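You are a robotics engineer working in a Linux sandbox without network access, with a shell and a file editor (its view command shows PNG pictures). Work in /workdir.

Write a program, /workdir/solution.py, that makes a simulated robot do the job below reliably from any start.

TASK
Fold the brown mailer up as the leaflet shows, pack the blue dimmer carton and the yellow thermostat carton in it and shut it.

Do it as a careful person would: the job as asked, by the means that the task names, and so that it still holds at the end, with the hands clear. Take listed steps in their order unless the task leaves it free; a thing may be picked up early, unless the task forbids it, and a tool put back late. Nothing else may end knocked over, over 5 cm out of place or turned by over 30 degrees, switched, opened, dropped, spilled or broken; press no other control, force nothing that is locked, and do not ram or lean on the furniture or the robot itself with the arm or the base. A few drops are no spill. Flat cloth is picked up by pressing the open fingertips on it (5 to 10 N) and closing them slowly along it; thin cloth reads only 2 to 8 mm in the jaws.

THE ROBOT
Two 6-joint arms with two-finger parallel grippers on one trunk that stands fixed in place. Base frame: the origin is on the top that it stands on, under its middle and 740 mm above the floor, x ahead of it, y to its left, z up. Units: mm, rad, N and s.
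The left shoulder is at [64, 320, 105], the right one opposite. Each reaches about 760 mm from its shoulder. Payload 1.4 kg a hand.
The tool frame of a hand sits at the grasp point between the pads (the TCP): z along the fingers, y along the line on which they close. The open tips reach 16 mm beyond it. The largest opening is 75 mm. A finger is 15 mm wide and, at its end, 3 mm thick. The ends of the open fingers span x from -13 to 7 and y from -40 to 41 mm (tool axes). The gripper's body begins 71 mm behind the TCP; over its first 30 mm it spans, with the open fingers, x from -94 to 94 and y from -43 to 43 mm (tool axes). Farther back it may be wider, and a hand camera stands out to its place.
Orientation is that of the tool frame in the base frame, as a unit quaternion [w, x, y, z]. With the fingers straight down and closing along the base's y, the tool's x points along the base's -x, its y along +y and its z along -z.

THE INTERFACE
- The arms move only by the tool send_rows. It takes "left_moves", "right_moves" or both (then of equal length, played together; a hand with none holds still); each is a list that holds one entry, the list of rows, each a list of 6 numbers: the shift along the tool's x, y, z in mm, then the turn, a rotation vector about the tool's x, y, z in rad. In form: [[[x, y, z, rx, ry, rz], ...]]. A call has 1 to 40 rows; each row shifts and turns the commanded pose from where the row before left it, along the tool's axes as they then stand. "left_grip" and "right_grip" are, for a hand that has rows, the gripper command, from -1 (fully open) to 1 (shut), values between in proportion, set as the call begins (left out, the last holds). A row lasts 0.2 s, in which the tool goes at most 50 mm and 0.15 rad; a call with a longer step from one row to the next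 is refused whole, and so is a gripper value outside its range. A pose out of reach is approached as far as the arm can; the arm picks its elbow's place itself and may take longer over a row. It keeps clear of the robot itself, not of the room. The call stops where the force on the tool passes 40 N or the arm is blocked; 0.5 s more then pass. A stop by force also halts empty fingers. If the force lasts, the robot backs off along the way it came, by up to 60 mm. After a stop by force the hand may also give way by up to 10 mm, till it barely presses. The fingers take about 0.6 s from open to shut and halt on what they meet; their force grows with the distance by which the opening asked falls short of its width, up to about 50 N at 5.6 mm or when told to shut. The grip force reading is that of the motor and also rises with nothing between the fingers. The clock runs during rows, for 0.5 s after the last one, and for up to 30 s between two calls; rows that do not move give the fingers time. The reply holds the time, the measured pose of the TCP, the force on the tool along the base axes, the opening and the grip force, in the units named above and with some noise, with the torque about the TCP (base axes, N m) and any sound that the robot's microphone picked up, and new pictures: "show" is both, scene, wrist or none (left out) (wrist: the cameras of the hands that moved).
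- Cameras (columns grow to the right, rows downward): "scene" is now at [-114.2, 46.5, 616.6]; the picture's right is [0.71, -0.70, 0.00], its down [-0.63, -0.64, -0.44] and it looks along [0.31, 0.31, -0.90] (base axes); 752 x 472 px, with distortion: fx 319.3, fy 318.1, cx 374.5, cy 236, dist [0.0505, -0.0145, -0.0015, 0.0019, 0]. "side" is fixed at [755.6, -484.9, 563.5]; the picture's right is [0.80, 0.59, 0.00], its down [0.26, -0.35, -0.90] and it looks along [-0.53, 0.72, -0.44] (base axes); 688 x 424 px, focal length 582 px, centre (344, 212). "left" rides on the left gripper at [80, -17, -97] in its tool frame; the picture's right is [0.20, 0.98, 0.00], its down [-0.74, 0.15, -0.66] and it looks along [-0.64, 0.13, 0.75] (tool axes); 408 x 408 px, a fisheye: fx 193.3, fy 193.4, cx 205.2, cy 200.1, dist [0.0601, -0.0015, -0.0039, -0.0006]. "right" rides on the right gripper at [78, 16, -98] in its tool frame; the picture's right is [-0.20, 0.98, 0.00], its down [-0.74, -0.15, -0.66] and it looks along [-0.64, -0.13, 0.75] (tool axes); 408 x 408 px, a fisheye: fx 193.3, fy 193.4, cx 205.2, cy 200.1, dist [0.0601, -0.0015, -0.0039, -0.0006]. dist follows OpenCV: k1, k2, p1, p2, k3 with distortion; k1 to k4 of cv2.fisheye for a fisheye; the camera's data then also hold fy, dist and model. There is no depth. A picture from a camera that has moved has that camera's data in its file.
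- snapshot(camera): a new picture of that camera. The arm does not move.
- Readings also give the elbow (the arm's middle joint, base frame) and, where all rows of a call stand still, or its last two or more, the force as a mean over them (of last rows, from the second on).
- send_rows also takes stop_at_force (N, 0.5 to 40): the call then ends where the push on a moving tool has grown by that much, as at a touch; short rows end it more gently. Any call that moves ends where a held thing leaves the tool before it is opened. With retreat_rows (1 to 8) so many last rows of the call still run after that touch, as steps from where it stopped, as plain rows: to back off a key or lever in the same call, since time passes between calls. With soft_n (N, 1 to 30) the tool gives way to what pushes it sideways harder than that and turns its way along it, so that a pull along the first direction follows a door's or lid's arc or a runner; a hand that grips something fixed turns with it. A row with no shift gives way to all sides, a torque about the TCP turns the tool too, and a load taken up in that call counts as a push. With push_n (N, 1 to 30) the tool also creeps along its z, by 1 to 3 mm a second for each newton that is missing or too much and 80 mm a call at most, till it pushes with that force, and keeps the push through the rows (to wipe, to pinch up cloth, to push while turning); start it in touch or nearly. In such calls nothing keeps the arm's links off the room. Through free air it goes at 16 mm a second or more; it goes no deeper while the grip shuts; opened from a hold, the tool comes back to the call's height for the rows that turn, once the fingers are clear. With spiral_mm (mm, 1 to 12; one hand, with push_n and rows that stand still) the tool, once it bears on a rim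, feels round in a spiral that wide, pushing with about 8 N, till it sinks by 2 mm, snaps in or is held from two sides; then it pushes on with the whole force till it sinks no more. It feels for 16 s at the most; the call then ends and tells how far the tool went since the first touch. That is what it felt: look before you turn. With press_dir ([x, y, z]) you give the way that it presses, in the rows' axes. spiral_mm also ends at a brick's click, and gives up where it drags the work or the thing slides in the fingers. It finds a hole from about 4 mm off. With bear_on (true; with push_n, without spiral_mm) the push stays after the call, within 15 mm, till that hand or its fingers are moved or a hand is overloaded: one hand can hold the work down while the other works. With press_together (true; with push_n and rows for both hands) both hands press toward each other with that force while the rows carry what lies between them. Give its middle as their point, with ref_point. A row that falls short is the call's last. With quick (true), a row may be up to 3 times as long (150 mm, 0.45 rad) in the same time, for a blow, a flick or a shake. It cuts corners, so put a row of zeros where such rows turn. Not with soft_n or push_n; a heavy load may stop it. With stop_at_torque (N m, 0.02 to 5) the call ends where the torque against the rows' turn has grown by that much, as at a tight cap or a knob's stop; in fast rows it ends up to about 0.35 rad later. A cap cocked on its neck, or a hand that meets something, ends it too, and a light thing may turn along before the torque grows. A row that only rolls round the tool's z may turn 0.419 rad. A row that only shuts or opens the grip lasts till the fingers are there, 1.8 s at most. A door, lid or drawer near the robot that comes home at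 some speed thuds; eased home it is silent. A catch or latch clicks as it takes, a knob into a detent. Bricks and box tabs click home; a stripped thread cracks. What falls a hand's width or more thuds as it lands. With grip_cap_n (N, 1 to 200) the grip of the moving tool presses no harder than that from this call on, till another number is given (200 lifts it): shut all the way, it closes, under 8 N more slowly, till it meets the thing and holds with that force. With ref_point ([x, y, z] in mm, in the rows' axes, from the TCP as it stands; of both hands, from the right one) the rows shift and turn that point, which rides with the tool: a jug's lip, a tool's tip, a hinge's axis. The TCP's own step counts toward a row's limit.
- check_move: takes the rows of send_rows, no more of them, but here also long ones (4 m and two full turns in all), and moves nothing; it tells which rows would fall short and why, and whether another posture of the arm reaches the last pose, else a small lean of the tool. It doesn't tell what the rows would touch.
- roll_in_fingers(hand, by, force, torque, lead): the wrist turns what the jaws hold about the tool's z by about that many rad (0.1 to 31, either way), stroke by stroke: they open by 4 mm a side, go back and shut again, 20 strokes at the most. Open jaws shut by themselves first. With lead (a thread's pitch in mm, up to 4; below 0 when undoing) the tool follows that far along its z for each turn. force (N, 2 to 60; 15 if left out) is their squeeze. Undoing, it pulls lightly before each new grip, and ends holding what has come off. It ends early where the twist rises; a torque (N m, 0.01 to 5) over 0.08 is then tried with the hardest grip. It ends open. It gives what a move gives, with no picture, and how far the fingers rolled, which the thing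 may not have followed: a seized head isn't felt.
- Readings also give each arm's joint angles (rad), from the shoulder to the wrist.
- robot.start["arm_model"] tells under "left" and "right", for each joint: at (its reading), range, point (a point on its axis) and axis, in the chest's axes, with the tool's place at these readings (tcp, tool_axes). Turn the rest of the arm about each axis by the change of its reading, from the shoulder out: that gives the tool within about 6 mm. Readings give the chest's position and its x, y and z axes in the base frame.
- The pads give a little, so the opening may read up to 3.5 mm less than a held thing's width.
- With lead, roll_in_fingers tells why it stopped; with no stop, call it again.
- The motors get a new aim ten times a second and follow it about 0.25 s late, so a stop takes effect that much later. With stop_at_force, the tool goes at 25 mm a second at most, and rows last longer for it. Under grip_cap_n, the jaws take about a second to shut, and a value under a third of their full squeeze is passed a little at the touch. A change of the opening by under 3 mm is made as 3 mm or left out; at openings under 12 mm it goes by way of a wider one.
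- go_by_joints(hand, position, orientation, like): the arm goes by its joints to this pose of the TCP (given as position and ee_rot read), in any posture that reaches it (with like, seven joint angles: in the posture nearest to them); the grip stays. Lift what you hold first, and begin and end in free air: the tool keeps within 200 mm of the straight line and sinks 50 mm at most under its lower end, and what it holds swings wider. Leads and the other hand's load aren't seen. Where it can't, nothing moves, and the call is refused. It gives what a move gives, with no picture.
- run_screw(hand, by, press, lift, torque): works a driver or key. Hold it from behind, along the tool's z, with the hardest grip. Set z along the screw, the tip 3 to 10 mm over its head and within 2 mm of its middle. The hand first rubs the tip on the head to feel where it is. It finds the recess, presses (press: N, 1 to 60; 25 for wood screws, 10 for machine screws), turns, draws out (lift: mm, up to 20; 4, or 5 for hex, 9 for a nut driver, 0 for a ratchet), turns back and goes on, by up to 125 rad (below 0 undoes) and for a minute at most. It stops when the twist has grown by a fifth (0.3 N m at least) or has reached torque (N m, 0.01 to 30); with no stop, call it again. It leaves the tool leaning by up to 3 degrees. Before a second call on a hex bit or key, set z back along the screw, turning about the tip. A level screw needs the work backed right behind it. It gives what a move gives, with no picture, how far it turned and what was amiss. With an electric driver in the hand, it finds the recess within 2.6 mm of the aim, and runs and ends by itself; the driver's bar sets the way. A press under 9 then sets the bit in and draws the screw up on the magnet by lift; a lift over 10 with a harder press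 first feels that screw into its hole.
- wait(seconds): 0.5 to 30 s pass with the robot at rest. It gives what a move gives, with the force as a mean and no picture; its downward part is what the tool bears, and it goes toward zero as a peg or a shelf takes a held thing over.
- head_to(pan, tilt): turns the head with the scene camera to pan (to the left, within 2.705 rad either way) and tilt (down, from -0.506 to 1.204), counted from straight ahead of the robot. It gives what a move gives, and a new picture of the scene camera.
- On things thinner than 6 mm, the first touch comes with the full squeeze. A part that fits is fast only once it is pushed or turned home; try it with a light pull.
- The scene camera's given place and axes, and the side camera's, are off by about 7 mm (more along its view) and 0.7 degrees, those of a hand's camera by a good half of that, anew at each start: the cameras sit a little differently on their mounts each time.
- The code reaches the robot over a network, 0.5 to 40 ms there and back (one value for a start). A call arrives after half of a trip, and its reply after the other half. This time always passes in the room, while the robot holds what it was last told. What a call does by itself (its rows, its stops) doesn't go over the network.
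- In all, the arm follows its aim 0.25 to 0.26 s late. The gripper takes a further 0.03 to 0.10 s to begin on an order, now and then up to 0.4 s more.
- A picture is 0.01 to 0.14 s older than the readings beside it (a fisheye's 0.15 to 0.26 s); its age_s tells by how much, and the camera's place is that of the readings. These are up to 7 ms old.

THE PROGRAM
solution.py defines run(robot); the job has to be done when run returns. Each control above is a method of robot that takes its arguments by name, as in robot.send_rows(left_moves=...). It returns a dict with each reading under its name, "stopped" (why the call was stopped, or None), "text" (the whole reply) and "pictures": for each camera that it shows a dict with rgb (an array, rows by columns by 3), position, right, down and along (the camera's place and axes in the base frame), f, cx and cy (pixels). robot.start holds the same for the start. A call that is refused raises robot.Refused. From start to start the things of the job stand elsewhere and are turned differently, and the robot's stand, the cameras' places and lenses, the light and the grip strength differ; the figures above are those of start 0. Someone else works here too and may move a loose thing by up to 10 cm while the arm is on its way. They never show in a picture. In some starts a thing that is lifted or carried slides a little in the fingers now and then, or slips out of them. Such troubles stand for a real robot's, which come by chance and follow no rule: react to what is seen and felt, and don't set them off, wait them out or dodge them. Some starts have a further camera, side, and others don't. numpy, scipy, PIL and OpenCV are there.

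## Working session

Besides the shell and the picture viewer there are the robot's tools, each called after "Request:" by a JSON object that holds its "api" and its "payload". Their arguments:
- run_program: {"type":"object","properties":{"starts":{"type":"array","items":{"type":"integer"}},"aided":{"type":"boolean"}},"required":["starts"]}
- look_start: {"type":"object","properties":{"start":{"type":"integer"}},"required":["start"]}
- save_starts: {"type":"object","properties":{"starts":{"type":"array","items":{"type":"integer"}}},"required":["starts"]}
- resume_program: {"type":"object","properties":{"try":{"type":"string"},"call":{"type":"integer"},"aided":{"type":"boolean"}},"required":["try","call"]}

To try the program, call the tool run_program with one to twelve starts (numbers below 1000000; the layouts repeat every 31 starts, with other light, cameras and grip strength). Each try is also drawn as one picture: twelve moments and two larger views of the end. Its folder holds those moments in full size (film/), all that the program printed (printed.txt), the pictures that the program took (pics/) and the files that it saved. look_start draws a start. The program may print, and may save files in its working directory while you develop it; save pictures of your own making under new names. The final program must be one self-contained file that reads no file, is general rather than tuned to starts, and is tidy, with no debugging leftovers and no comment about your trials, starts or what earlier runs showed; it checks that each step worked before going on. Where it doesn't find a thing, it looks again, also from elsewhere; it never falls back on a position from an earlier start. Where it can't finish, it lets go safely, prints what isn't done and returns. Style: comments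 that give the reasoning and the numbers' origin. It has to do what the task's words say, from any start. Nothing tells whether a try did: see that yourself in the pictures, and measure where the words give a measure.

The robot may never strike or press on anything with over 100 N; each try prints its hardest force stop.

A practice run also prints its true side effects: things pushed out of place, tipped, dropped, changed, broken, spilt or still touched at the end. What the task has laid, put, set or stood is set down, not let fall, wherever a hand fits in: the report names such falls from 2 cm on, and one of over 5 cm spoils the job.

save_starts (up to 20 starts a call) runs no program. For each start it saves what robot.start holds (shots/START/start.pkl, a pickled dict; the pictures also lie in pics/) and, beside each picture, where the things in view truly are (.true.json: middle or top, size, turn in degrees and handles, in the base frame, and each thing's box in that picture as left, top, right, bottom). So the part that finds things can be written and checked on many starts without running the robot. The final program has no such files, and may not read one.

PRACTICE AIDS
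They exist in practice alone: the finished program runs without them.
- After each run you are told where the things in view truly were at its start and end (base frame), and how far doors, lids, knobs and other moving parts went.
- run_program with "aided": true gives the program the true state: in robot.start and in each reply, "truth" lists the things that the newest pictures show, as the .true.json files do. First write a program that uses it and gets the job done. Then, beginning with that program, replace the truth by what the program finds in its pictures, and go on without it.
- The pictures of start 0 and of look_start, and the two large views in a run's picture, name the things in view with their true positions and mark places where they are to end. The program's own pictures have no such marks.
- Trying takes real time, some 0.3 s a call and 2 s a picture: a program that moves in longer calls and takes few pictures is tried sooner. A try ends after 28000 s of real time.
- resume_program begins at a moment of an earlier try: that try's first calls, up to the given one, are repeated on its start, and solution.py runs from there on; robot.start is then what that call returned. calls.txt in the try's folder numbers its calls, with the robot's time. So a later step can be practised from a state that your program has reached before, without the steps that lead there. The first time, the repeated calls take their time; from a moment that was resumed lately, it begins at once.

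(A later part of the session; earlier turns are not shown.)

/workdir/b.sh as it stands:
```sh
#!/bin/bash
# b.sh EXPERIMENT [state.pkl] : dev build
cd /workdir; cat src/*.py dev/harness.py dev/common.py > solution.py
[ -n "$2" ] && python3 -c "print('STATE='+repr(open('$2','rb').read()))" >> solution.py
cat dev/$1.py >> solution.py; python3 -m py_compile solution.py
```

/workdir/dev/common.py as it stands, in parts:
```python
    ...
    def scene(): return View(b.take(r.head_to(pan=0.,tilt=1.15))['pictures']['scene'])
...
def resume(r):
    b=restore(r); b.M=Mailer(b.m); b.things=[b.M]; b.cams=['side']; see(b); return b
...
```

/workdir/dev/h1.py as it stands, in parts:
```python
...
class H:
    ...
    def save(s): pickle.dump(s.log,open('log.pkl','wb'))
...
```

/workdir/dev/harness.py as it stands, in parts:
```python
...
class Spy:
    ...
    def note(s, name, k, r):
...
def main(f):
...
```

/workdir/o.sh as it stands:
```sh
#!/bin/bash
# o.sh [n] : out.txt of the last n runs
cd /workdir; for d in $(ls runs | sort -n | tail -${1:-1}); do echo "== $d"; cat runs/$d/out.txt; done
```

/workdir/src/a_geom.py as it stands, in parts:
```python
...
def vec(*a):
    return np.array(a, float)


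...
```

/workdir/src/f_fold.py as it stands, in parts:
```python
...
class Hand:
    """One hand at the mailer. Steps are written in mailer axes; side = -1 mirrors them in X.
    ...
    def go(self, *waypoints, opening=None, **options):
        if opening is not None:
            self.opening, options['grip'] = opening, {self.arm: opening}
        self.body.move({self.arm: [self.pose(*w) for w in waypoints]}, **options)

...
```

```bash
cd /workdir; cat src/c_arm.py; cat src/f_fold.py
```

```text
# ------------------------------------------------------------------ moving

class Arm:
    """One arm. A `pose` is (fingertip middle, tool axes) as they truly lie in the base frame."""

    def __init__(self, name, start):
        self.name, self.side = name, 1 if name == 'right' else -1
        self.shoulder = vec(60, -300 * self.side, 105)
        self.offset = np.zeros(9)              # true less read: six joint angles, the shoulder's place
        self.read(start)
        self.command = self.reading
        view = View(start['pictures'][name])
        p, R = self.reading
        self.given_mount = self.mount = (R.T @ view.R, R.T @ (view.t - p))

    def read(self, reply):
        if self.name + '_position' in reply:
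            self.reading = (vec(*reply[self.name + '_position']), from_quat(reply[self.name + '_ee_rot']))
            self.force = vec(*reply.get(self.name + '_mean force', reply[self.name + '_wrist_force']))
            self.opening = reply[self.name + '_gripper_width']

    def joints(self, read=None):
        return inverse(*(read or self.reading), self.shoulder)[0]

    def true_tcp(self, q, offset):
        return forward(q + offset[:6], self.shoulder + offset[6:])

    def pose_at(self, q):
        p, R = self.true_tcp(q, self.offset)
        return p + R @ TIP, R

    def pose(self):
        return self.pose_at(self.joints())

    def aim(self):
        return self.pose_at(self.joints(self.command))

    def solve(self, pose):
        """The joint readings that put the hand at a pose, and their room (rad) to the limits;
        200 mm between the hand and the robot's body count as one radian."""
        p, R = pose[0] - pose[1] @ TIP, pose[1]
        q, stretch = inverse(p, R, self.shoulder + self.offset[6:])
        q = q - self.offset[:6]
        return q, min(stretch, self.joint_room(q))

    def joint_room(self, q):
        return min((q - JOINT_LOW).min(), (JOINT_HIGH - q).min(), body_gap(q, self.shoulder) / 200)

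    def balls(self, q=None, opening=None):
        q = self.joints() if q is None else q
        return arm_balls(q + self.offset[:6], self.shoulder + self.offset[6:], self.opening if opening is None else opening)

    def room(self, poses):
        return min(self.solve(pose)[1] for pose in poses)

    def loaded(self, pose, force):
        """The pose to command so that the fingertips, at `pose`, press with `force` (N). The joints are
        springs; across the fingers the hand gives 5 mm for each newton, far too much to leave out."""
        q = self.solve(pose)[0]
        tip = self.pose_at(q)[0]
        torque = np.array([(self.pose_at(q + e)[0] - tip) @ force for e in np.eye(6) * 1e-4]) / 1e-4
        bend = torque / JOINT_STIFFNESS
        # An arm that stays much over 100 mm behind its command counts as blocked.
        return self.pose_at(q + bend * min(1, 85 / (np.linalg.norm(self.pose_at(q + bend)[0] - tip) + 1e-9)))

    def camera_at(self, q, offset):
        p, R = self.true_tcp(q, offset)
        return R @ self.mount[0], p + R @ self.mount[1]


def find_route(arm, first, last, opening, obstacles):
    """Joint angles that lead from first to last clear of the table and of the obstacles (balls), or None.
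    The way keeps 20 mm from everything, but for its ends, which may lie nearer."""
    def clearance(q):
        balls = arm.balls(q, opening)
        return min(gap_between(balls, obstacles), (balls[:, 2] - balls[:, 3]).min() - 3), balls[0, :3]

    ends = [clearance(first), clearance(last)]

    def free(a, b):
        steps = np.linspace(0, 1, int(abs(b - a).max() / .05) + 3)[1:]
        for u in steps[np.argsort(abs(steps - .5))]:
            q = a + (b - a) * u
            gap, tip = clearance(q)
            need = min(20, *(least - 3 + .25 * np.linalg.norm(tip - end) for least, end in ends))
            if gap < need or arm.joint_room(q) < 0 or q[2] < .4:          # under 0.4 the elbow is about to straighten
                return False
        return True

    # Two trees grow from the ends, at random and ever wider, till they meet.
    random, trees = np.random.default_rng(0), ([[first]], [[last]])
    if free(first, last):
        return [last]
    for k in range(400):
        own, other = trees[k % 2], trees[1 - k % 2]
        q = first + (last - first) * random.random() + random.normal(size=6) * min(.15 + k / 200, .7) * vec(1, 1, 1, 1, .6, .6)
        way = min(own, key=lambda way: abs(way[-1] - q).max())
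        q = np.clip(way[-1] + (q - way[-1]) * min(1, .5 / abs(q - way[-1]).max()), JOINT_LOW + .05, JOINT_HIGH - .05)
        if free(way[-1], q):
            own.append(way + [q])
            for rest in sorted(other, key=lambda way: abs(way[-1] - q).max())[:2]:
                if free(q, rest[-1]):
                    way = (own[-1] + rest[::-1])[::1 - k % 2 * 2]
                    short = [first]
                    while len(way) > 1:
                        way = way[next((i for i in range(len(way) - 1, 1, -1) if free(way[0], way[i])), 1):]
                        short.append(way[0])
                    return short[1:]
    return None


class Body:
    """Both arms and the cameras. `things` are what they have to keep clear of; each gives a cloud() of points."""

    def __init__(self, robot):
        self.robot, self.things = robot, []
        self.left, self.right = self.arms = [Arm(name, robot.start) for name in ('left', 'right')]

    def take(self, reply):
        for arm in self.arms:
            arm.read(reply)
        return reply

    def other(self, arm):
        return self.left if arm is self.right else self.right

    def move(self, paths, step=25, rest=1, grip=None, **options):
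        """Take each arm of `paths` straight through its poses, at `step` mm a row, then stand for `rest` rows."""
        paths = {arm: list(p) if isinstance(p, list) else [p] for arm, p in paths.items()}
        legs = max(1, *map(len, paths.values()))
        paths = {arm: ([arm.aim()] + p + (p[-1:] or [arm.aim()]) * legs) for arm, p in paths.items()}
        track = {arm: [] for arm in paths}
        for k in range(legs):
            n = max(max(np.linalg.norm(p[k + 1][0] - p[k][0]) / step,
                        np.linalg.norm(rotvec(p[k][1].T @ p[k + 1][1])) / .11) for p in paths.values())
            for arm, p in paths.items():
                (a, A), (b, B) = p[k], p[k + 1]
                for u in np.linspace(0, 1, max(1, int(np.ceil(n))) + 1)[1:]:
                    q, room = arm.solve((a + (b - a) * u, A @ rot(rotvec(A.T @ B) * u)))
                    if room < .003:
                        raise Trouble(f'the {arm.name} hand cannot reach {b.round()}')
                    track[arm].append(q)
        self.send(track, rest, grip or {}, options)

    def travel(self, arm, pose, opening):
        """Take an arm through free air to a pose, round whatever is in the way."""
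        q, (goal, room) = arm.joints(arm.command), arm.solve(pose)
        obstacles = np.vstack([self.other(arm).balls()] + [np.pad(thing.cloud(), ((0, 0), (0, 1))) for thing in self.things])
        route = room > .003 and find_route(arm, q, goal, max(opening, arm.opening), obstacles)
        if not route:
            raise Trouble(f'the {arm.name} hand has no way to {pose[0].round()}')
        track = []
        for corner in route:
            fine = q + (corner - q) * np.linspace(0, 1, 9)[:, None]
            ends = [forward(angles, arm.shoulder) for angles in fine]
            rows = 8 * max(max(np.linalg.norm(b - a) / 30, np.linalg.norm(rotvec(A.T @ B)) / .12)
                           for (a, A), (b, B) in zip(ends, ends[1:]))
            track += list(q + (corner - q) * np.linspace(0, 1, int(rows) + 2)[1:, None])
            q = corner
        self.send({arm: track}, 1, {arm: opening}, {})

    def send(self, track, rest, grip, options):
        for arm, width in grip.items():
            options[arm.name + '_grip'] = float(np.clip(1 - width / 37.5, -1, 1))
        track = {arm: [forward(q, arm.shoulder) for q in angles + angles[-1:] * rest] for arm, angles in track.items()}
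        for first in range(0, len(next(iter(track.values()))), 40):
            for arm, poses in track.items():
                rows = []
                for p, R in poses[first:first + 40]:
                    p0, R0 = arm.command
                    rows.append(np.r_[R0.T @ (p - p0), rotvec(R0.T @ R)].round(6).tolist())
                    arm.command = (p, R)
                options[arm.name + '_moves'] = [rows]
            reply = self.take(self.robot.send_rows(**options))
            if reply['stopped'] or 'out of reach' in reply['text']:
                for arm in self.arms if reply['stopped'] else track:      # a stop unloads both arms
                    arm.command = arm.reading
                raise Trouble(reply['stopped'] or 'a hand fell short of its way')

    def holds(self, arm, least=.8):
        """Shut jaws read 0 when they are empty, and 1.9 on one layer of card."""
        return arm.opening > least

    def where(self, arm, expected):
        return arm.pose()[0]

    def touch(self, poses):
        """Lower hands till they bear on what should lie right under them at `poses`, and correct the arms'
        heights by it: pictures fix the height only to 4 mm, more than the card is thick."""
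        def lowered(by):
            return {arm: (p - by * UP, R) for arm, (p, R) in poses.items()}

        self.move(lowered(-8), step=12, rest=0)
        for depth in (10, 16):
            self.move(lowered(depth), step=5, rest=2)
            # A free hand rests within 2 mm of its aim; 4.5 mm above it, it presses with about 5 N.
            landed = [arm for arm in poses if arm.pose()[0][2] - arm.aim()[0][2] > 4.5]
            if len(landed) == len(poses):
                break
        for arm in landed:
            arm.offset[8] -= arm.pose()[0][2] - poses[arm][0][2]
        return landed

    def hand_view(self, arm):
        """A new picture of a hand's camera, placed by the calibrated arm."""
        view = View(self.robot.snapshot(camera=arm.name)['pictures'][arm.name])
        view.R, view.t = arm.camera_at(arm.joints(), arm.offset)
        return view



# ------------------------------------------------------------------ folding

class Rehearsal:
    """Stands in for the Body, moves nothing, and notes the least room that a step leaves to the joints."""

    def __init__(self, body, enough=-9):
        self.arms, self.enough, self.room, self.tightest, self.balls = body.arms, enough, 9, None, {}

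    def move(self, paths, **_):
        for arm, poses in paths.items():
            for pose in poses if isinstance(poses, list) else [poses]:
                q, room = arm.solve(pose)
                self.balls[arm] = arm.balls(q, 30)
                if len(self.balls) == 2:
                    room = min(room, (gap_between(*self.balls.values()) - 10) / 200)
                if room < self.room:
                    self.room, self.tightest = room, (arm, pose)
        if self.room < self.enough:
            raise Trouble('no room')

    def travel(self, arm, pose, opening):
        self.move({arm: pose})

    def touch(self, poses):
        self.move(poses)
        return list(poses)

    def holds(self, arm, least=0):
        return True

    def where(self, arm, expected):
        return expected


class Hand:
    """One hand at the mailer. Steps are written in mailer axes; side = -1 mirrors them in X.
    A waypoint is (point, attitude) or (point, attitude, force). The point is that of the trailing fingertip.
    An attitude is (tilt, toward, camera, pitch): the first three as for tool(), and by the pitch the
    fingertips swing away from the camera's side. Where toward is None, the point lies midway between the fingertips."""

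    def __init__(self, body, arm, mailer, side):
        self.body, self.arm, self.mailer, self.side, self.opening = body, arm, mailer, side, 0

    def axes(self):
        return rot_z(self.mailer.pose[2]) @ np.diag([self.side, 1, 1])

    def pose(self, point, attitude, force=None):
        (tilt, toward, camera, pitch), yaw = attitude, self.mailer.pose[2]
        lead, camera = (90 + self.side * ((a or 0) - 90) for a in (toward, camera))
        R = rot_z(yaw) @ tool(tilt, lead, camera) @ rot([0, -pitch * RAD, 0])
        ahead = R[:, 1] * np.sign(R[:, 1] @ rot_z(yaw + lead * RAD)[:, 0]) * (toward is not None)
        pose = placed(self.mailer.pose, [0, 0, 0]) + self.axes() @ point + ahead * self.opening / 2, R
        return pose if force is None else self.arm.loaded(pose, self.axes() @ force)

    def miss(self, point, attitude):
        """From a waypoint to where the fingertips are, in mailer axes."""
        expected = self.pose(point, attitude)[0]
        return self.axes().T @ (self.body.where(self.arm, expected) - expected)

    def go(self, *waypoints, opening=None, **options):
        if opening is not None:
            self.opening, options['grip'] = opening, {self.arm: opening}
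        self.body.move({self.arm: [self.pose(*w) for w in waypoints]}, **options)

    def follow(self, *waypoints, **options):
        """Go through waypoints one at a time, and make up at each for what the fingertips fell short by at the last:
        the creases' forces are known only roughly, and the arm is soft."""
        lag = np.zeros(3)
        for point, attitude, *force in waypoints:
            self.go((point + lag, attitude, *force), **options)
            lag -= .8 * self.miss(point, attitude)
            lag *= min(1, 30 / (np.linalg.norm(lag) + 1e-9))
            self.body.note(f'follow {point} lag {lag}')
        return lag

    def reach(self, point, attitude, opening=0):
        self.opening = opening
        self.body.travel(self.arm, self.pose(point, attitude), opening)

    def touch(self, point, attitude):
        self.body.touch({self.arm: self.pose(point, attitude)})

    def bear(self, point, attitude, force):
        """Set the fingertips on the card from right above and press on it."""
        self.go((point + 8 * UP, attitude), step=15, rest=0)
        self.go((point, attitude), (point, attitude, force), step=7)

    def grip(self, point, attitude, what):
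        self.go((point, attitude), opening=0, rest=3)
        if not self.body.holds(self.arm):
            raise Trouble(f'the fingers missed the {what}')


class Crease:
    """A crease that lies on the table, by one of its points and the way in which its panel lies when flat."""

    def __init__(self, point, away):
        self.point, self.away = vec(*point, MID), vec(*away, 0)

    def ray(self, angle):
        return self.away * cosd(angle) + UP * sind(angle)

    def at(self, angle, radius, outside=0):
        """A point of the panel when it is folded to `angle`, or a point so far off its outer side."""
        return self.point + self.ray(angle) * radius - self.ray(angle + 90) * outside

    def push(self, angle, radius, attitude, force=0, down=0):
        """The waypoint of a fingertip that pushes the panel to `angle`."""
        return self.at(angle, radius, 3), attitude, self.ray(angle + 90) * force - down * UP


def prise(hand, crease, length, attitude, angle, push, lift):
    """Lift a flap that lies flat by its bare edge, far enough to leave it standing a little open. No fingertip
    fits under the card, so it is pushed against the edge, thrice as hard as it has to lift, and holds by friction."""
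    def edge(a, push, lift, inward=0):
        return crease.at(a, length + 2 - inward, .5), attitude, crease.ray(a + 90) * lift - crease.ray(a) * push

    before = crease.at(0, length + 14, .5)
    for _ in range(4):
        hand.touch(before, attitude)
        # It slides up to the edge while it bears on the table, so that it meets the edge at its very foot.
        hand.go((before, attitude, -4 * UP), edge(0, 4, -4, 8), edge(0, push, -4), step=8)
        hand.go(*(edge(a, push, lift) for a in np.linspace(0, angle, 4)[1:]), step=14)
        # Had it slipped off, the push would have carried the hand some 4 mm a newton past the edge.
        point = edge(angle, 0, 0)[0]
        held = np.linalg.norm(point + hand.miss(point, attitude) - crease.point) > length - 2 * push
        hand.body.note(f'lifted {held}')
        back = [edge(angle - 8, 0, 0)] if held else [(edge(min(angle + 15, 42), 0, 0)[0], attitude)]
        hand.go(*back, (edge(angle - 8, 0, 0, -20)[0], attitude), (before + 8 * crease.away + 25 * UP, attitude), step=20)
        if held:
            return
    raise Trouble('a flap could not be lifted by its edge')


def take_edge(hand, crease, length, attitude, depth, what):
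    """Grip a panel whose edge stands a little off the table. The hand cannot lie flatter than 36 degrees,
    so one finger goes under the edge and lifts the panel that far first."""
    hand.go((crease.at(0, length + 24) + 28 * UP, attitude), (crease.at(0, length + 16) + 9 * UP, attitude),
            (crease.at(0, length - 16) + 9 * UP, attitude), step=10, rest=0, opening=50)
    hand.go(*((crease.at(a, length - 25), attitude) for a in (12, 24, 36)), (crease.at(36, length - depth), attitude), step=16)
    hand.body.note('under')
    hand.grip(crease.at(38, length - depth), attitude, what)


def press_over(wall, toward, pitch, tilts):
    """Waypoints that press a wall on to 160 degrees, from where it springs back to upright. From 140 degrees on its
    ears bear on the side flaps, so that takes 30 N; the push is kept so steep that the mailer does not slide."""
    return [wall.push(a, 50, (tilt, toward, 0, pitch), force, down)
            for tilt, (a, force, down) in zip(tilts, ((135, 5, 4), (148, 12, 5), (160, 26, 4)))]


def raise_back_wall(body, mailer, side):
    """Stand the back wall up, and leave the front wall a little open."""
    front, back = (Hand(body, arm, mailer, side) for arm in body.arms[::side])
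    floor, front_wall, back_wall = Crease((-52, 59), (0, -1)), Crease((-52, -59), (0, -1)), Crease((-15, 59), (0, 1))

    # The back wall's crease is broken first, by lifting the floor. A crease is weaker once it has been bent;
    # lifted from the lid's end, the lid's own crease would give and the wall would never rise.
    on_wall, steep, upright = vec(-20, 92, 4), (15, -90, 0, 8), (4, 90, 0, 3)
    back.reach(on_wall + 45 * UP, steep)
    front.reach(floor.at(0, 210) + 45 * UP, upright)
    back.bear(on_wall, steep, vec(0, -5, -26))
    prise(front, floor, 180.3, upright, 39, 11, 3)

    # That leaves the front wall's edge in the air. Gripped and brought down again, it holds the mailer.
    def gripped(angle):
        return front_wall.at(angle, 30), (90 - angle, 90, 0, 8)

    take_edge(front, floor, 180.3, gripped(38)[1], 32, 'front wall')
    front.go(*((floor.at(a, 118) + front_wall.ray(40) * 30, gripped(40)[1]) for a in (25, 12, 0)), (*gripped(40), -5 * UP), step=12)
    back.go((on_wall, steep), (on_wall + 60 * UP, steep), (vec(0, 220, 95), (25, -90, 0, 15)), (vec(0, 310, 85), (40, -90, 0, 20)))
    front.go((*gripped(55), vec(0, 8, -20)), step=10)
    body.note('held')

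    # The back wall has no free edge: swung up by the tuck, it leaves room under the lid to push the wall itself.
    chain, low = Crease((10, 59), (0, 1)), (52, -90, 0, 14)

    def swung(angle, radius):
        return chain.at(angle, radius), (min(90 - angle, 54), -90, 0, min(14 + angle / 2, 30))

    take_edge(back, chain, 232.5, low, 45, 'tuck')
    back.go(*(swung(a, 187) for a in (50, 65, 80, 95, 80, 65, 50)), step=22, rest=0)
    back.go(swung(48, 186), opening=40, rest=2)
    back.go(swung(46, 255), (vec(10, 290, 110), (48, -90, 0, 25)))
    back.go((vec(0, 250, 40), low), (vec(-15, 130, 22), low), (vec(-15, 90, 42), low), back_wall.push(88, 52, low),
            back_wall.push(105, 52, low, 4), opening=0, step=15)
    body.note('pushed')
    front.go((*gripped(35), vec(0, 10, -16)), step=10)                 # ducks under the lid
    back.go(back_wall.push(120, 51, (44, -90, 0, 14), 4, 2), *press_over(back_wall, -90, 14, (36, 30, 24)), step=7, rest=2)
    body.note('pressed')
    back.go(*(back_wall.push(a, 50, (tilt, -90, 0, 14)) for a, tilt in ((140, 34), (120, 44), (100, 52))),
            (vec(-15, 110, 45), low), (vec(0, 215, 50), low), step=15)
    front.go(gripped(35), step=12, rest=0)
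    front.go((front_wall.at(24, 34, 2), gripped(38)[1]), opening=40, rest=1)
    front.go((front_wall.at(28, 85), gripped(38)[1]), (vec(-30, -190, 55), (40, 90, 0, 8)))
    mailer.angles.update(back=82, front=24)


def raise_front_wall(body, mailer, side):
    """Push the front wall over, from under its raised edge. The holder stands on the floor, before the lid."""
    hand, holder = (Hand(body, arm, mailer, side) for arm in body.arms[::side])
    wall, low = Crease((-52, -59), (0, -1)), (46, 90, 0, 4)
    on_floor, steep = vec(70, 8, 4), (10, 180, 0, 10)
    hand.reach(wall.at(0, 95) + 35 * UP, low)
    holder.reach(on_floor + vec(10, 0, 70), steep)
    holder.bear(on_floor, steep, vec(0, -3, -25))
    body.note('held')
    hand.go((wall.at(0, 76) + 11 * UP, low), (wall.at(0, 51) + 11 * UP, low), step=10, rest=0)
    hand.follow(*(wall.push(a, 50, low, force) for a, force in ((40, 3), (60, 5), (80, 5), (100, 5), (120, 5), (137, 6))), step=8)
    hand.go(wall.push(146, 50, (41, 90, 0, 4), 15), wall.push(150, 50, (41, 90, 0, 4), 26), step=8, rest=2)
    body.note('pressed')
    hand.go(*(wall.push(a, 50, low) for a in (140, 120, 95)), (wall.at(50, 70), low), (wall.at(40, 120), (35, 90, 0, 8)), step=15)
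    holder.go((on_floor, steep), (on_floor + vec(10, 0, 70), steep))
    mailer.angles['front'] = 82


def carry(body, mailer, side, goal):
    """Take the mailer by its standing front wall and slide it to the goal pose."""
    hand = Hand(body, body.arms[::side][1], mailer, side)
    wall, angle = Crease((45, -59), (0, -1)), mailer.angles['front']
    attitude = (90 - angle, 90, 0, 15)
    hand.reach(wall.at(angle, 90, 25), attitude, 50)
    hand.go((wall.at(angle, 35, 25), attitude), step=15, rest=0)
    hand.grip(wall.at(angle, 35), attitude, 'front wall')
    body.note('gripped')
    start, path = mailer.pose, []
    for u in np.linspace(0, 1, 7)[1:]:
        mailer.pose = start + np.r_[(goal - start)[:2], wrap(goal[2] - start[2])] * u
        path.append(hand.pose(wall.at(angle, 35) + 2 * UP, attitude))
    body.move({hand.arm: path}, step=15)
    body.note('turned')
    hand.go((wall.at(angle, 34, 20), attitude), opening=40, rest=2)
    hand.go((wall.at(angle, 90, 20), attitude))
```

View /workdir/runs/053_start8/film.png

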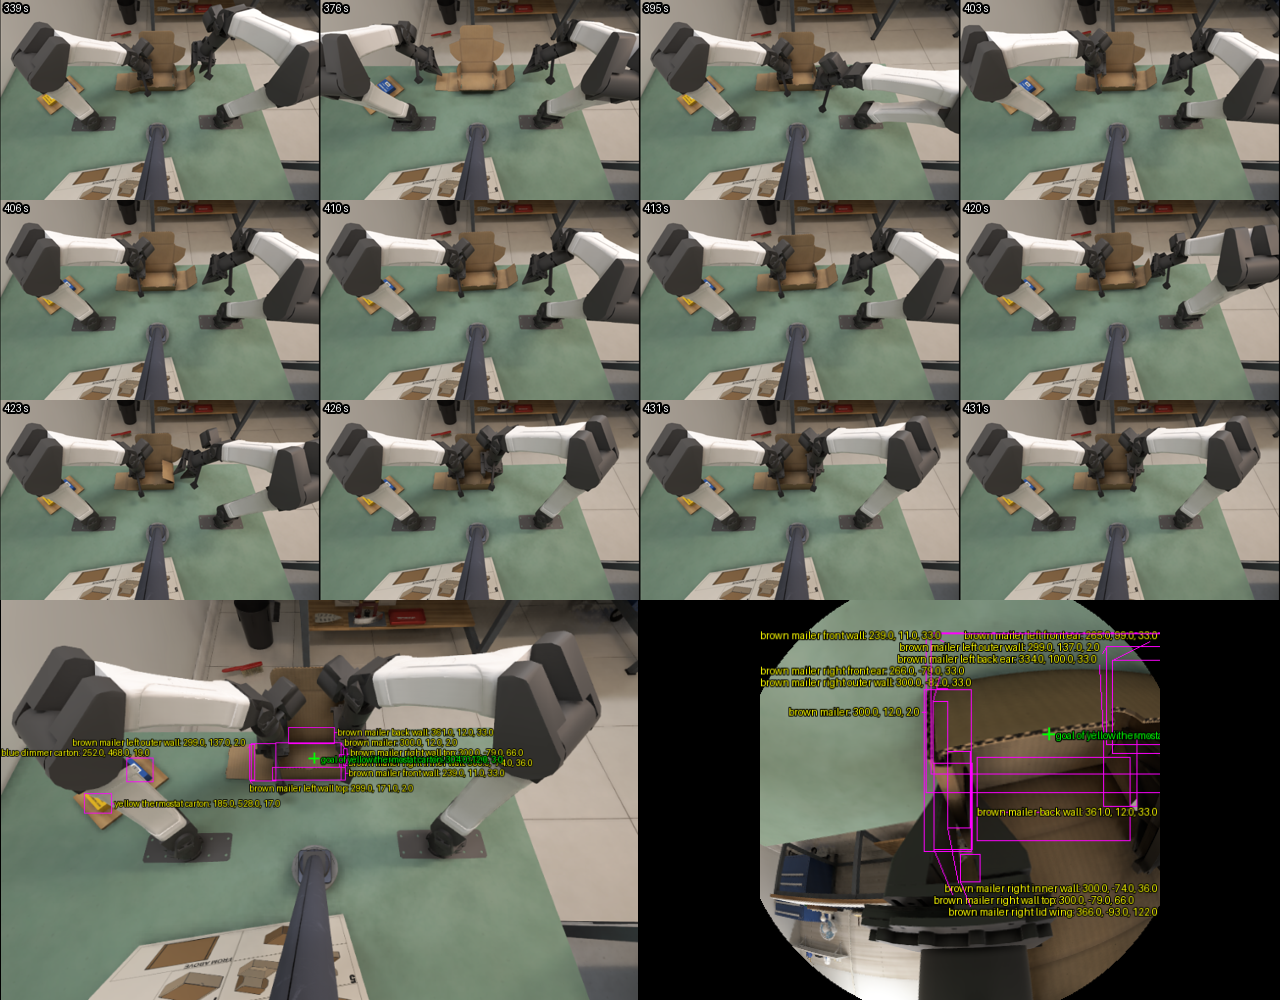

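```bash
cd /workdir; tail -12 runs/053_start8/calls.txt | cut -c1-300; grep -i -n "click\|sound\|heard" runs/053_start8/*.txt | head; cat dev/harness.py; ls runs/053_start8/pics | tail -20
```

```text
274 426.5 s snapshot
275 426.5 s snapshot
276 427.8 s send_rows
277 427.8 s snapshot
278 427.8 s snapshot
279 429.6 s send_rows
280 429.6 s snapshot
281 429.6 s snapshot
282 431.2 s send_rows
283 431.2 s snapshot
284 431.2 s snapshot
285 431.2 s snapshot

# ================================================================== DEV HARNESS
import pickle, time, traceback
np.set_printoptions(precision=1, suppress=True, linewidth=220)
_OUT = open('out.txt', 'w')
def P(*a): print(*a, file=_OUT, flush=True)
class Spy:
    def __init__(s, robot):
        s._r = robot; s.start = robot.start; s.Refused = robot.Refused; s.T = {}; s.log = []; s.n = 0; s.t = 0; s.body = None; s.tag = ''
        s.note('start', {}, robot.start)
    def note(s, name, k, r):
        s.t = r.get('t', s.t)
        if r.get('truth'):
            s.T = {t['name'].replace('brown mailer ', ''): t for t in r['truth']}
            if 'brown mailer' in s.T: s.M = s.T['brown mailer']
        cm = {a.name: (a.command, a.offset.copy(), a.mount) for a in s.body.arms} if s.body else None
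        s.log.append(dict(n=s.n, name=name, tag=s.tag, args={a: b for a, b in k.items() if 'moves' not in a}, reply=dict(r), cmd=cm))
        if r.get('stopped') or 'out of reach' in r.get('text', ''):
            P(f'  !! call {s.n} {s.tag}:', (r.get('stopped') or [l for l in r['text'].split('\n') if 'reach' in l][0])[:260])
        for l in r.get('text', '').split('\n'):
            if any(w in l for w in ('sound', 'click', 'heard', 'thud')): P(f'  ~~ call {s.n} {s.tag}:', l[:160])
    def __getattr__(s, name):
        def f(**k):
            r = getattr(s._r, name)(**k); s.n += 1; s.note(name, k, r); return r
        return f
    def pose(s): return vec(*s.M['centre'][:2], s.M['yaw'] * RAD)
    def ang(s, n): return s.T[n]['now'] if n in s.T else float('nan')
    def hinges(s):
        sh = lambda n: ''.join(w[0] for w in n.split())
        return ' '.join(f"{sh(n)}={v['now']:.0f}" for n, v in sorted(s.T.items()) if abs(v.get('now', 0)) > 1.5)
    def rep(s, tag, *arms):
        t = f'{s.n} {tag}:'
        if hasattr(s, 'M'):
            m = s.pose(); Rm = rot_z(m[2]); c = vec(m[0], m[1], 0)
            for a in arms:
                p = a.pose()[0]
                t += f" {a.name[0]} {Rm.T @ (p - c)} e{Rm.T @ (p - a.aim()[0])} F{Rm.T @ a.force} w{a.opening:.0f}"
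            t += f" | M{s.M['centre'][:2]} {s.M['yaw']} t{s.M['tilt']} " + s.hinges()
        P(t)
def main(f):
    def run(robot):
        spy = Spy(robot); t0 = time.process_time()
        try: f(spy)
        except Exception as e: P('EXC', ' < '.join(f'{f.name}:{f.lineno}' for f in traceback.extract_tb(e.__traceback__)[:0:-1]), repr(e)[:200])
        P(f'calls {spy.n} t {spy.t} cpu {time.process_time() - t0:.0f}')
        pickle.dump(spy.log, open('log.pkl', 'wb'))
    return run
321_side.json
321_side.png
323_scene.json
323_scene.png
324_side.json
324_side.png
326_scene.json
326_scene.png
327_side.json
327_side.png
329_scene.json
329_scene.png
330_side.json
330_side.png
332_scene.json
332_scene.png
333_side.json
333_side.png
334_scene.json
334_scene.png
```

```bash
cd /workdir; python3 - <<'E'
import pickle
L=pickle.load(open('runs/053_start8/log.pkl','rb'))
for e in L[-12:]:
    if e['name']=='send_rows': print(e['n'],e['reply']['text'][:900]); print(list(e['reply'].keys()))
E
python3 - <<'E'
from PIL import Image
import glob
fs=sorted(glob.glob('/workdir/runs/053_start8/pics/*side.png'))[-6:]
ims=[Image.open(f).crop((300,150,520,340)).resize((440,380),Image.LANCZOS) for f in fs]
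S=Image.new('RGB',(1320,760))
for i,m in enumerate(ims): S.paste(m,(i%3*440,i//3*380))
S.save('/workdir/tmp/s.png')
E
```

```text
276 t: 427.8
left_position: [301.6, 112.9, 15.4]
left_ee_rot: [0.18, 0.0, 0.983, 0.038]
left_wrist_force: [0.3, 2.6, 8.6]
left_mean force: [0.23, 3.66, 8.39]
left_moment: [-0.27, 0.08, 0.18]
left_gripper_width: 2.2
left_gripper_force: 59.2
left_joint angles: [0.73, 0.138, 0.0, 2.117, 0.661, 1.866, 0.695]
left_elbow: [101.9, 262.0, 367.0]
right_position: [286.0, -59.6, 51.7]
right_ee_rot: [0.148, 0.013, 0.988, 0.05]
right_wrist_force: [0.1, -0.6, 4.0]
right_mean force: [-0.34, -1.8, 4.35]
right_moment: [-0.06, 0.14, 0.03]
right_gripper_width: 35.9
right_gripper_force: 0.9
right_joint angles: [0.792, 0.117, 0.0, 1.988, 0.757, 1.714, 0.799]
right_elbow: [95.9, -264.0, 366.8]
right joints allow a turn about the tool's z of: [1.222, -0.175]
chest position: [-0.2, 0.1, 105.1]
chest axes: [[1.0, 0.0, 0.0001], [0.0, 1.0, 0.0], [-0.0001, 0.0, 1.0]]
head pan, tilt: [0.0, 1.148]
['stopped', 'text', 't', 'left_position', 'left_ee_rot', 'left_wrist_force', 'left_mean force', 'left_moment', 'left_gripper_width', 'left_gripper_force', 'left_joint angles', 'left_elbow', 'right_position', 'right_ee_rot', 'right_wrist_force', 'right_mean force', 'right_moment', 'right_gripper_width', 'right_gripper_force', 'right_joint angles', 'right_elbow', "right joints allow a turn about the tool's z of", 'chest position', 'chest axes', 'head pan, tilt', 'truth', 'pictures']
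279 t: 429.6
left_position: [301.7, 112.8, 15.3]
left_ee_rot: [0.18, 0.0, 0.983, 0.038]
left_wrist_force: [0.6, 2.5, 7.8]
left_mean force: [0.01, 2.72, 8.68]
left_moment: [-0.21, 0.11, 0.24]
left_gripper_width: 2.2
left_gripper_force: 58.9
left_joint angles: [0.73, 0.138, 0.0, 2.117, 0.66, 1.866, 0.695]
left_elbow: [101.9, 262.0, 367.0]
right_position: [287.8, -69.8, 48.4]
right_ee_rot: [0.155, 0.019, 0.987, 0.043]
right_wrist_force: [-1.6, 1.6, 4.7]
right_mean force: [-0.88, 1.77, 3.29]
right_moment: [0.21, -0.04, -0.13]
right_gripper_width: 20.0
right_gripper_force: 17.3
right_joint angles: [0.777, 0.098, 0.0, 2.025, 0.738, 1.731, 0.792]
right_elbow: [93.1, -268.1, 368.0]
right joints allow a turn about the tool's z of: [1.222, -0.524]
chest position: [-0.2, 0.1, 105.1]
chest axes: [[1.0, 0.0, 0.0001], [0.0, 1.0, 0.0], [-0.0001, 0.0, 1.0]]
head pan, tilt: [0.0, 1.148]
['stopped', 'text', 't', 'left_position', 'left_ee_rot', 'left_wrist_force', 'left_mean force', 'left_moment', 'left_gripper_width', 'left_gripper_force', 'left_joint angles', 'left_elbow', 'right_position', 'right_ee_rot', 'right_wrist_force', 'right_mean force', 'right_moment', 'right_gripper_width', 'right_gripper_force', 'right_joint angles', 'right_elbow', "right joints allow a turn about the tool's z of", 'chest position', 'chest axes', 'head pan, tilt', 'truth', 'pictures']
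282 t: 431.2
left_position: [301.8, 112.7, 15.3]
left_ee_rot: [0.18, 0.0, 0.983, 0.038]
left_wrist_force: [0.9, 1.8, 8.0]
left_mean force: [0.07, 2.92, 8.49]
left_moment: [-0.17, -0.01, 0.23]
left_gripper_width: 2.2
left_gripper_force: 59.9
left_joint angles: [0.73, 0.138, 0.0, 2.117, 0.66, 1.866, 0.695]
left_elbow: [101.9, 262.0, 367.0]
right_position: [287.9, -73.6, 49.6]
right_ee_rot: [0.15, 0.025, 0.987, 0.048]
right_wrist_force: [2.3, 3.8, 6.7]
right_mean force: [0.46, 2.3, 5.79]
right_moment: [-0.08, 0.18, -0.26]
right_gripper_width: 10.7
right_gripper_force: 52.2
right_joint angles: [0.759, 0.086, 0.0, 2.033, 0.74, 1.714, 0.789]
right_elbow: [90.9, -270.9, 368.1]
right joints allow a turn about the tool's z of: [1.222, -0.524]
chest position: [-0.2, 0.1, 105.1]
chest axes: [[1.0, 0.0, 0.0001], [0.0, 1.0, 0.0], [-0.0001, 0.0, 1.0]]
head pan, tilt: [0.0, 1.148]
['stopped', 'text', 't', 'left_position', 'left_ee_rot', 'left_wrist_force', 'left_mean force', 'left_moment', 'left_gripper_width', 'left_gripper_force', 'left_joint angles', 'left_elbow', 'right_position', 'right_ee_rot', 'right_wrist_force', 'right_mean force', 'right_moment', 'right_gripper_width', 'right_gripper_force', 'right_joint angles', 'right_elbow', "right joints allow a turn about the tool's z of", 'chest position', 'chest axes', 'head pan, tilt', 'truth', 'pictures']
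```

View /workdir/tmp/s.png

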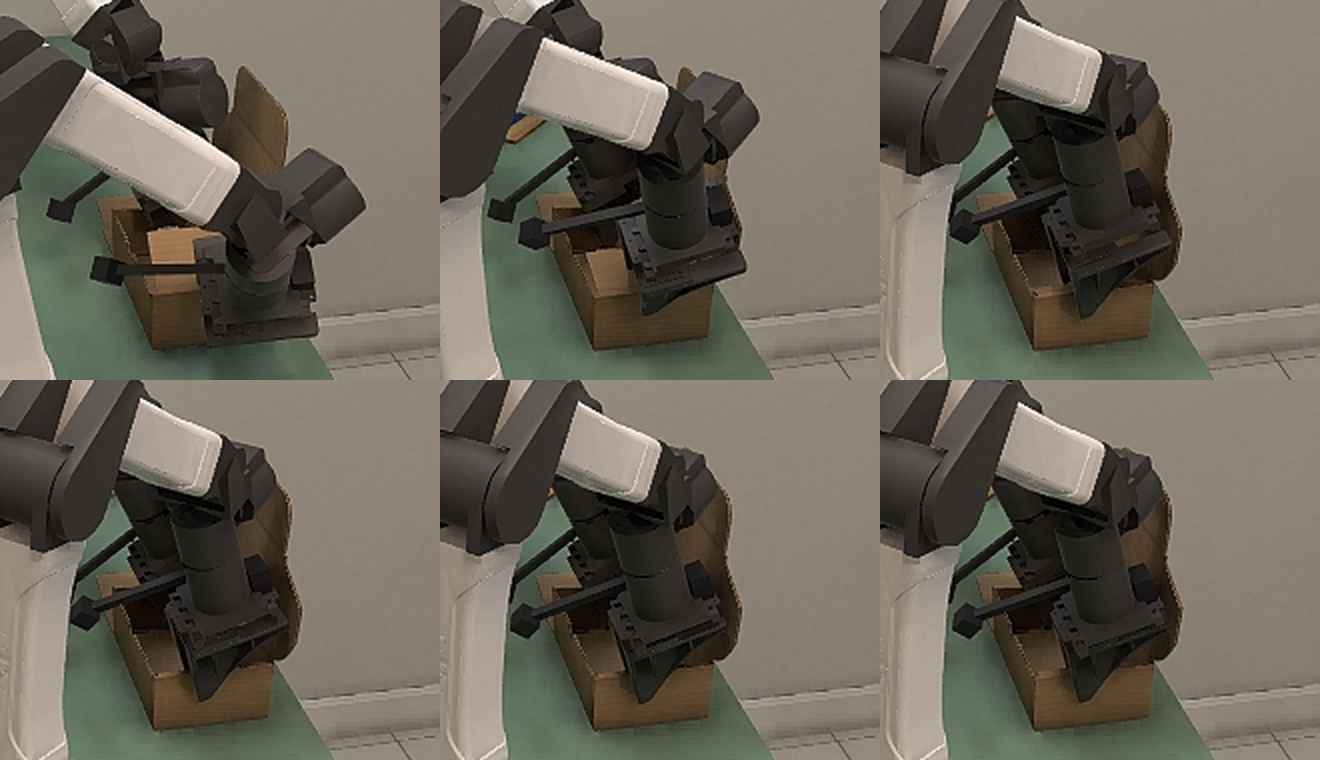

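```bash
cd /workdir
cat > dev/x8.py <<'E'
def ex(r):
    b=resume(r); L,R=b.arms; b.cams=[]; real=type(r._r).__name__!='Fake'; b.who='r'
    holder,hand=Hand(b,L,b.M,1),Hand(b,R,b.M,1)
    at=(0,None,-90,15)
    hand.go((vec(92,-15,26),at),opening=0,rest=3,grip_cap_n=8); b.note('light')
    for z in (20,14,8):
        hand.go((vec(92,-15,z),at),step=3,rest=2); b.note('down')
    hand.go((vec(92,-15,30),at),opening=18,rest=3,grip_cap_n=200); b.note('open 18')
    hand.go((vec(92,-15,30),at),opening=40,rest=3); b.note('open 40','right')
run=main(ex)
E
./b.sh x8 runs/053_start8/state285.pkl
```

```text
(no output)
```

Request:
{"api": "resume_program", "payload": {"try": "053_start8", "call": 285, "aided": true}}

```text
start 8: the program ran to its end; ended at 440 s after 14 calls; force stops 0; side effects: spares box left front ear is still touched; spares box left back ear is still touched; picture: runs/054_start8/film.png
truly, at the start (base frame, mm): brown mailer middle [219.0, 135.0, 2.0], turned 94.0 degrees; blue dimmer carton middle [252.0, 468.0, 19.0], turned 48.0 degrees; brown mailer inside top [215.0, 135.0, 3.0], turned 94.0 degrees; yellow thermostat carton middle [185.0, 528.0, 17.0], turned 48.0 degrees; order board middle [220.0, 497.0, 4.0], turned 48.0 degrees; brown mailer left inner wall middle [233.0, -59.0, 2.0], turned to 0.0 degrees (shut 90.0, open 0.0); brown mailer left wall top middle [230.0, -25.0, 2.0], turned to 0.0 degrees (shut 90.0, open 0.0); brown mailer left front ear middle [316.0, 25.0, 2.0], turned to -0.0 degrees (shut 90.0, open 0.0); brown mailer left outer wall middle [228.0, 10.0, 2.0], turned to -0.0 degrees (shut 90.0, open 0.0); brown mailer right inner wall middle [205.0, 328.0, 2.0], turned to 0.0 degrees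 (shut 90.0, open 0.0); brown mailer right wall top middle [207.0, 294.0, 2.0], turned to 0.0 degrees (shut 90.0, open 0.0); brown mailer left back ear middle [138.0, 12.0, 2.0], turned to 0.0 degrees (shut 90.0, open 0.0); brown mailer right back ear middle [122.0, 244.0, 2.0], turned to 0.0 degrees (shut 90.0, open 0.0); brown mailer right outer wall middle [210.0, 259.0, 2.0], turned to -0.0 degrees (shut 90.0, open 0.0)
truly, at the end (base frame, mm): brown mailer middle [298.0, 9.0, 2.0], turned -91.0 degrees; blue dimmer carton middle [252.0, 468.0, 19.0], turned 48.0 degrees; brown mailer inside top [302.0, 9.0, 3.0], turned -91.0 degrees; yellow thermostat carton middle [185.0, 528.0, 17.0], turned 48.0 degrees; brown mailer right inner wall middle [297.0, -76.0, 36.0], turned to 107.3 degrees (shut 90.0, open 0.0); brown mailer right outer wall middle [297.0, -84.0, 33.0], turned to 89.7 degrees (shut 90.0, open 0.0); brown mailer right front ear middle [263.0, -80.0, 33.0], turned to 89.5 degrees (shut 90.0, open 0.0); brown mailer right wall top middle [297.0, -81.0, 66.0], turned to 69.7 degrees (shut 90.0, open 0.0); brown mailer left front ear middle [265.0, 97.0, 33.0], turned to 94.7 degrees (shut 90.0, open 0.0); brown mailer left back ear middle [334.0, 97.0, 33.0], turned to 94.2 degrees (shut 90.0, open 0.0); brown mailer left outer wall middle [300.0, 134.0, 2.0], turned to 0.8 degrees (shut 90.0, open 0.0); brown mailer right back ear middle [332.0, -81.0, 33.0], turned to 89.5 degrees (shut 90.0, open 0.0); brown mailer left wall top middle [300.0, 169.0, 2.0], turned to 0.2 degrees (shut 90.0, open 0.0); brown mailer front wall middle [238.0, 10.0, 33.0], turned to 87.6 degrees (shut 90.0, open 0.0); brown mailer back wall middle [359.0, 9.0,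 33.0], turned to 86.6 degrees (shut 90.0, open 0.0); brown mailer left inner wall middle [301.0, 203.0, 3.0], turned to -0.0 degrees (shut 90.0, open 0.0)
truly, parts that move: brown mailer left inner wall turns from 90 (shut) to 0 (open) degrees: 0 at the start, 0 to 0 on the way, -0 at the end; brown mailer left wall top turns from 90 (shut) to 0 (open) degrees: 0 at the start, 0 to 0.3 on the way, 0.2 at the end; brown mailer left front ear turns from 90 (shut) to 0 (open) degrees: -0 at the start, -0 to 94.9 on the way, 94.7 at the end; brown mailer left outer wall turns from 90 (shut) to 0 (open) degrees: -0 at the start, -0 to 3.4 on the way, 0.8 at the end; brown mailer right inner wall turns from 90 (shut) to 0 (open) degrees: 0 at the start, 0 to 107.4 on the way, 107.3 at the end; brown mailer right wall top turns from 90 (shut) to 0 (open) degrees: 0 at the start, 0 to 99.2 on the way, 69.7 at the end; brown mailer left back ear turns from 90 (shut) to 0 (open) degrees: 0 at the start, 0 to 94.5 on the way, 94.2 at the end; brown mailer right back ear turns from 90 (shut) to 0 (open) degrees: 0 at the start, 0 to 90 on the way, 89.5 at the end
```

```bash
cd /workdir; ./o.sh | sed 's/| M.*t0/|/' | cut -c1-200
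```

```text
== 054_start8
288 light: r [87.2 -8.3 33.3] e[-4.8  6.7  7.3] F[ 4.6 -1.9  4.1] w11 | bw=86 fw=88 lbe=94 lfe=95 rbe=90 rfe=90 riw=107 row=90 rwt=70
290 down: r [87.2 -8.3 33. ] e[-4.8  6.7 13. ] F[ 2.2 -0.8  9. ] w11 | bw=87 fw=88 lbe=94 lfe=95 rbe=90 rfe=90 riw=107 row=90 rwt=70
292 down: r [87.  -7.9 29.5] e[-5.   7.1 15.5] F[ 1.4 -0.2 10.9] w11 | bw=87 fw=88 lbe=94 lfe=95 rbe=90 rfe=90 riw=107 row=90 rwt=70
294 down: r [87.2 -7.5 25.9] e[-4.8  7.5 17.9] F[ 2.  -0.3 12.6] w11 | bw=87 fw=88 lbe=94 lfe=95 rbe=90 rfe=90 riw=107 row=90 rwt=70
296 open 18: r [88.8 -9.1 29.9] e[-0.4  2.3 -0.1] F[ 3.1 -2.  -0.8] w18 | bw=87 fw=88 lbe=94 lfe=95 rbe=90 rfe=90 riw=107 row=90 rwt=70
299 open 40: r [ 87.9 -10.2  26.4] e[-1.4  1.3 -3.6] F[ 1.1 -0.8 -0.1] w40 | bw=87 fw=88 lbe=94 lfe=95 rbe=90 rfe=90 riw=107 row=90 rwt=70
calls 299 t 439.9 cpu 0
```

```bash
cd /workdir; ls runs/054_start8/pics | tail; python3 - <<'E'
from PIL import Image
import glob
fs=sorted(glob.glob('/workdir/runs/054_start8/pics/*right.png'))[-1:]
f2=sorted(glob.glob('/workdir/runs/054_start8/pics/*scene.png'))[-1]
S=Image.new('RGB',(1400,700))
S.paste(Image.open(fs[0]).resize((700,700),Image.LANCZOS),(0,0))
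S.paste(Image.open(f2).crop((280,90,440,250)).resize((700,700),Image.LANCZOS),(700,0))
S.save('/workdir/tmp/s.png')
E
cat src/b2_model.py; python3 - <<'E'
import pickle
L=pickle.load(open('/workdir/runs/054_start8/log.pkl','rb'))
for t in L[-1]['reply']['truth']: print(t)
E
```

```text
345_scene.json
345_scene.png
347_scene.json
347_scene.png
349_scene.json
349_scene.png
351_scene.json
351_scene.png
352_right.json
352_right.png

# ------------------------------------------------------------------ the hinged mailer

def mirrored(half):
    return half + [(-x, y) for x, y in half[::-1]]


def panel_table():
    """name: (parent, a point of the crease, direction away from it, outline), all on the flat blank.
    Side panels are named with + or - for their side."""
    ear = [(90, 63), (145, 64.5), (145, 103.5), (119.5, 117.3), (90, 119.5)]
    table = {'floor': (None, (0, 0), (0, 1), mirrored([(93.3, -59), (93.3, 59)])),
             'front': ('floor', (0, -59), (0, -1), mirrored([(90, -121.3), (90, -59)])),
             'back': ('floor', (0, 59), (0, 1), mirrored([(90, 59), (90, 122)])),
             'lid': ('back', (0, 122), (0, 1), mirrored([(82.2, 122), (82.2, 236.2)])),
             'tuck': ('lid', (0, 236.2), (0, 1), mirrored([(77, 236.2), (77, 270), (74, 281), (66, 289), (55, 291.5)]))}
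    for s, side in ((1, '+'), (-1, '-')):
        for name, parent, x, outline in (
                ('front ear', 'front', 90, [(x, -y) for x, y in ear]), ('back ear', 'back', 90, ear),
                ('outer', 'floor', 93.3, [(93.3, -60), (156.3, -60), (156.3, 60), (93.3, 60)]),
                ('top', 'outer' + side, 156.3, [(156.3, -58), (163.1, -56), (163.1, 56), (156.3, 58)]),
                ('inner', 'top' + side, 163.1, [(163.1, -56), (223, -53), (223, 53), (163.1, 56)]),
                ('wing', 'lid', 82.2, [(82.2, 124), (100, 129), (116, 143.5), (128, 160), (135.5, 173), (135.5, 208),
                                       (82.2, 227.3)])):
            table[name + side] = (parent, (s * x, 0), (s, 0), [(s * x, y) for x, y in outline])
    return table


PANELS = panel_table()
MID = 1.5                                # the creases lie in the middle of the card


def panel_frames(angles):
    """For each panel the turn and shift that take its flat points to mailer axes; angles in degrees."""
    frames = {None: (np.eye(3), np.zeros(3))}
    for name, (parent, point, away, _) in PANELS.items():
        (R, t), point = frames[parent], vec(*point, MID)
        fold = rot(vec(away[1], -away[0], 0) * angles.get(name, 0) * RAD)
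        frames[name] = (R @ fold, t + R @ (point - fold @ point))
    return frames


def on_panel(angles, name, x, y, z=MID):
    R, t = panel_frames(angles)[name]
    return R @ vec(x, y, z) + t


def panel_cloud(outline, spacing=14):
    """Points all over a flat panel."""
    corners = np.array(outline, np.float32)
    (x0, y0), (x1, y1) = corners.min(0), corners.max(0)
    grid = [(x, y) for x in np.linspace(x0, x1, int((x1 - x0) / spacing) + 2)
            for y in np.linspace(y0, y1, int((y1 - y0) / spacing) + 2)]
    return np.array([(x, y, MID) for x, y in grid if cv2.pointPolygonTest(corners, (float(x), float(y)), True) > -4])


CLOUDS = {name: panel_cloud(panel[3]) for name, panel in PANELS.items()}


class Mailer:
    """What is known of the mailer: its pose (x, y, yaw) and its creases' angles in degrees."""

    def __init__(self, pose, angles=None):
        self.pose, self.angles = np.array(pose, float), dict(angles or {})

    def cloud(self):
        frames = panel_frames(self.angles)
        return placed(self.pose, np.vstack([points @ frames[name][0].T + frames[name][1] for name, points in CLOUDS.items()]))
{'name': 'brown mailer', 'centre': [298.0, 9.0, 2.0], 'size': [186.0, 118.0, 3.0], 'yaw': -91.0, 'tilt': 0, 'foot_top_z': [0.0, 3.0]}
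{'name': 'blue dimmer carton', 'centre': [252.0, 468.0, 19.0], 'size': [75.0, 50.0, 22.0], 'yaw': 48.0, 'tilt': 0, 'foot_top_z': [8.0, 30.0]}
{'name': 'brown mailer inside', 'top': [302.0, 9.0, 3.0], 'size': [142.0, 91.0], 'yaw': -91.0}
{'name': 'yellow thermostat carton', 'centre': [185.0, 528.0, 17.0], 'size': [62.0, 42.0, 18.0], 'yaw': 48.0, 'tilt': 0, 'foot_top_z': [8.0, 26.0]}
{'name': 'brown mailer right inner wall', 'centre': [297.0, -76.0, 36.0], 'handles': [[297.0, -75.0, 13.0]], 'moves': 'turns', 'axis': [-1.0, 0.01, 0.0], 'pivot': [297.0, -78.0, 67.0], 'now': 107.3, 'shut_open': [90.0, 0.0]}
{'name': 'brown mailer right outer wall', 'centre': [297.0, -84.0, 33.0], 'moves': 'turns', 'axis': [-1.0, 0.01, 0.0], 'pivot': [297.0, -84.0, 2.0], 'now': 89.7, 'shut_open': [90.0, 0.0]}
{'name': 'brown mailer right front ear', 'centre': [263.0, -80.0, 33.0], 'handles': [[284.0, -81.0, 30.0]], 'moves': 'turns', 'axis': [-0.04, 0.0, 1.0], 'pivot': [237.0, -80.0, 34.0], 'now': 89.5, 'shut_open': [90.0, 0.0]}
{'name': 'brown mailer right wall top', 'centre': [297.0, -81.0, 66.0], 'moves': 'turns', 'axis': [-1.0, 0.01, 0.0], 'pivot': [297.0, -84.0, 65.0], 'now': 69.7, 'shut_open': [90.0, 0.0]}
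{'name': 'brown mailer left front ear', 'centre': [265.0, 97.0, 33.0], 'handles': [[286.0, 95.0, 30.0]], 'moves': 'turns', 'axis': [0.04, 0.0, -1.0], 'pivot': [239.0, 100.0, 34.0], 'now': 94.7, 'shut_open': [90.0, 0.0]}
{'name': 'brown mailer left back ear', 'centre': [334.0, 97.0, 33.0], 'handles': [[313.0, 96.0, 31.0]], 'moves': 'turns', 'axis': [0.06, 0.0, 1.0], 'pivot': [360.0, 98.0, 34.0], 'now': 94.2, 'shut_open': [90.0, 0.0]}
{'name': 'brown mailer left outer wall', 'centre': [300.0, 134.0, 2.0], 'moves': 'turns', 'axis': [1.0, -0.01, 0.0], 'pivot': [299.0, 103.0, 2.0], 'now': 0.8, 'shut_open': [90.0, 0.0]}
{'name': 'brown mailer right back ear', 'centre': [332.0, -81.0, 33.0], 'handles': [[311.0, -81.0, 31.0]], 'moves': 'turns', 'axis': [-0.06, 0.0, -1.0], 'pivot': [358.0, -81.0, 34.0], 'now': 89.5, 'shut_open': [90.0, 0.0]}
{'name': 'brown mailer left wall top', 'centre': [300.0, 169.0, 2.0], 'moves': 'turns', 'axis': [1.0, -0.01, 0.0], 'pivot': [300.0, 166.0, 2.0], 'now': 0.2, 'shut_open': [90.0, 0.0]}
{'name': 'brown mailer front wall', 'centre': [238.0, 10.0, 33.0], 'moves': 'turns', 'axis': [0.01, 1.0, 0.0], 'pivot': [239.0, 10.0, 2.0], 'now': 87.6, 'shut_open': [90.0, 0.0]}
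{'name': 'brown mailer back wall', 'centre': [359.0, 9.0, 33.0], 'moves': 'turns', 'axis': [-0.01, -1.0, 0.0], 'pivot': [357.0, 9.0, 2.0], 'now': 86.6, 'shut_open': [90.0, 0.0]}
{'name': 'brown mailer left inner wall', 'centre': [301.0, 203.0, 3.0], 'handles': [[301.0, 227.0, 3.0]], 'moves': 'turns', 'axis': [1.0, -0.01, 0.0], 'pivot': [300.0, 172.0, 2.0], 'now': -0.0, 'shut_open': [90.0, 0.0]}
```

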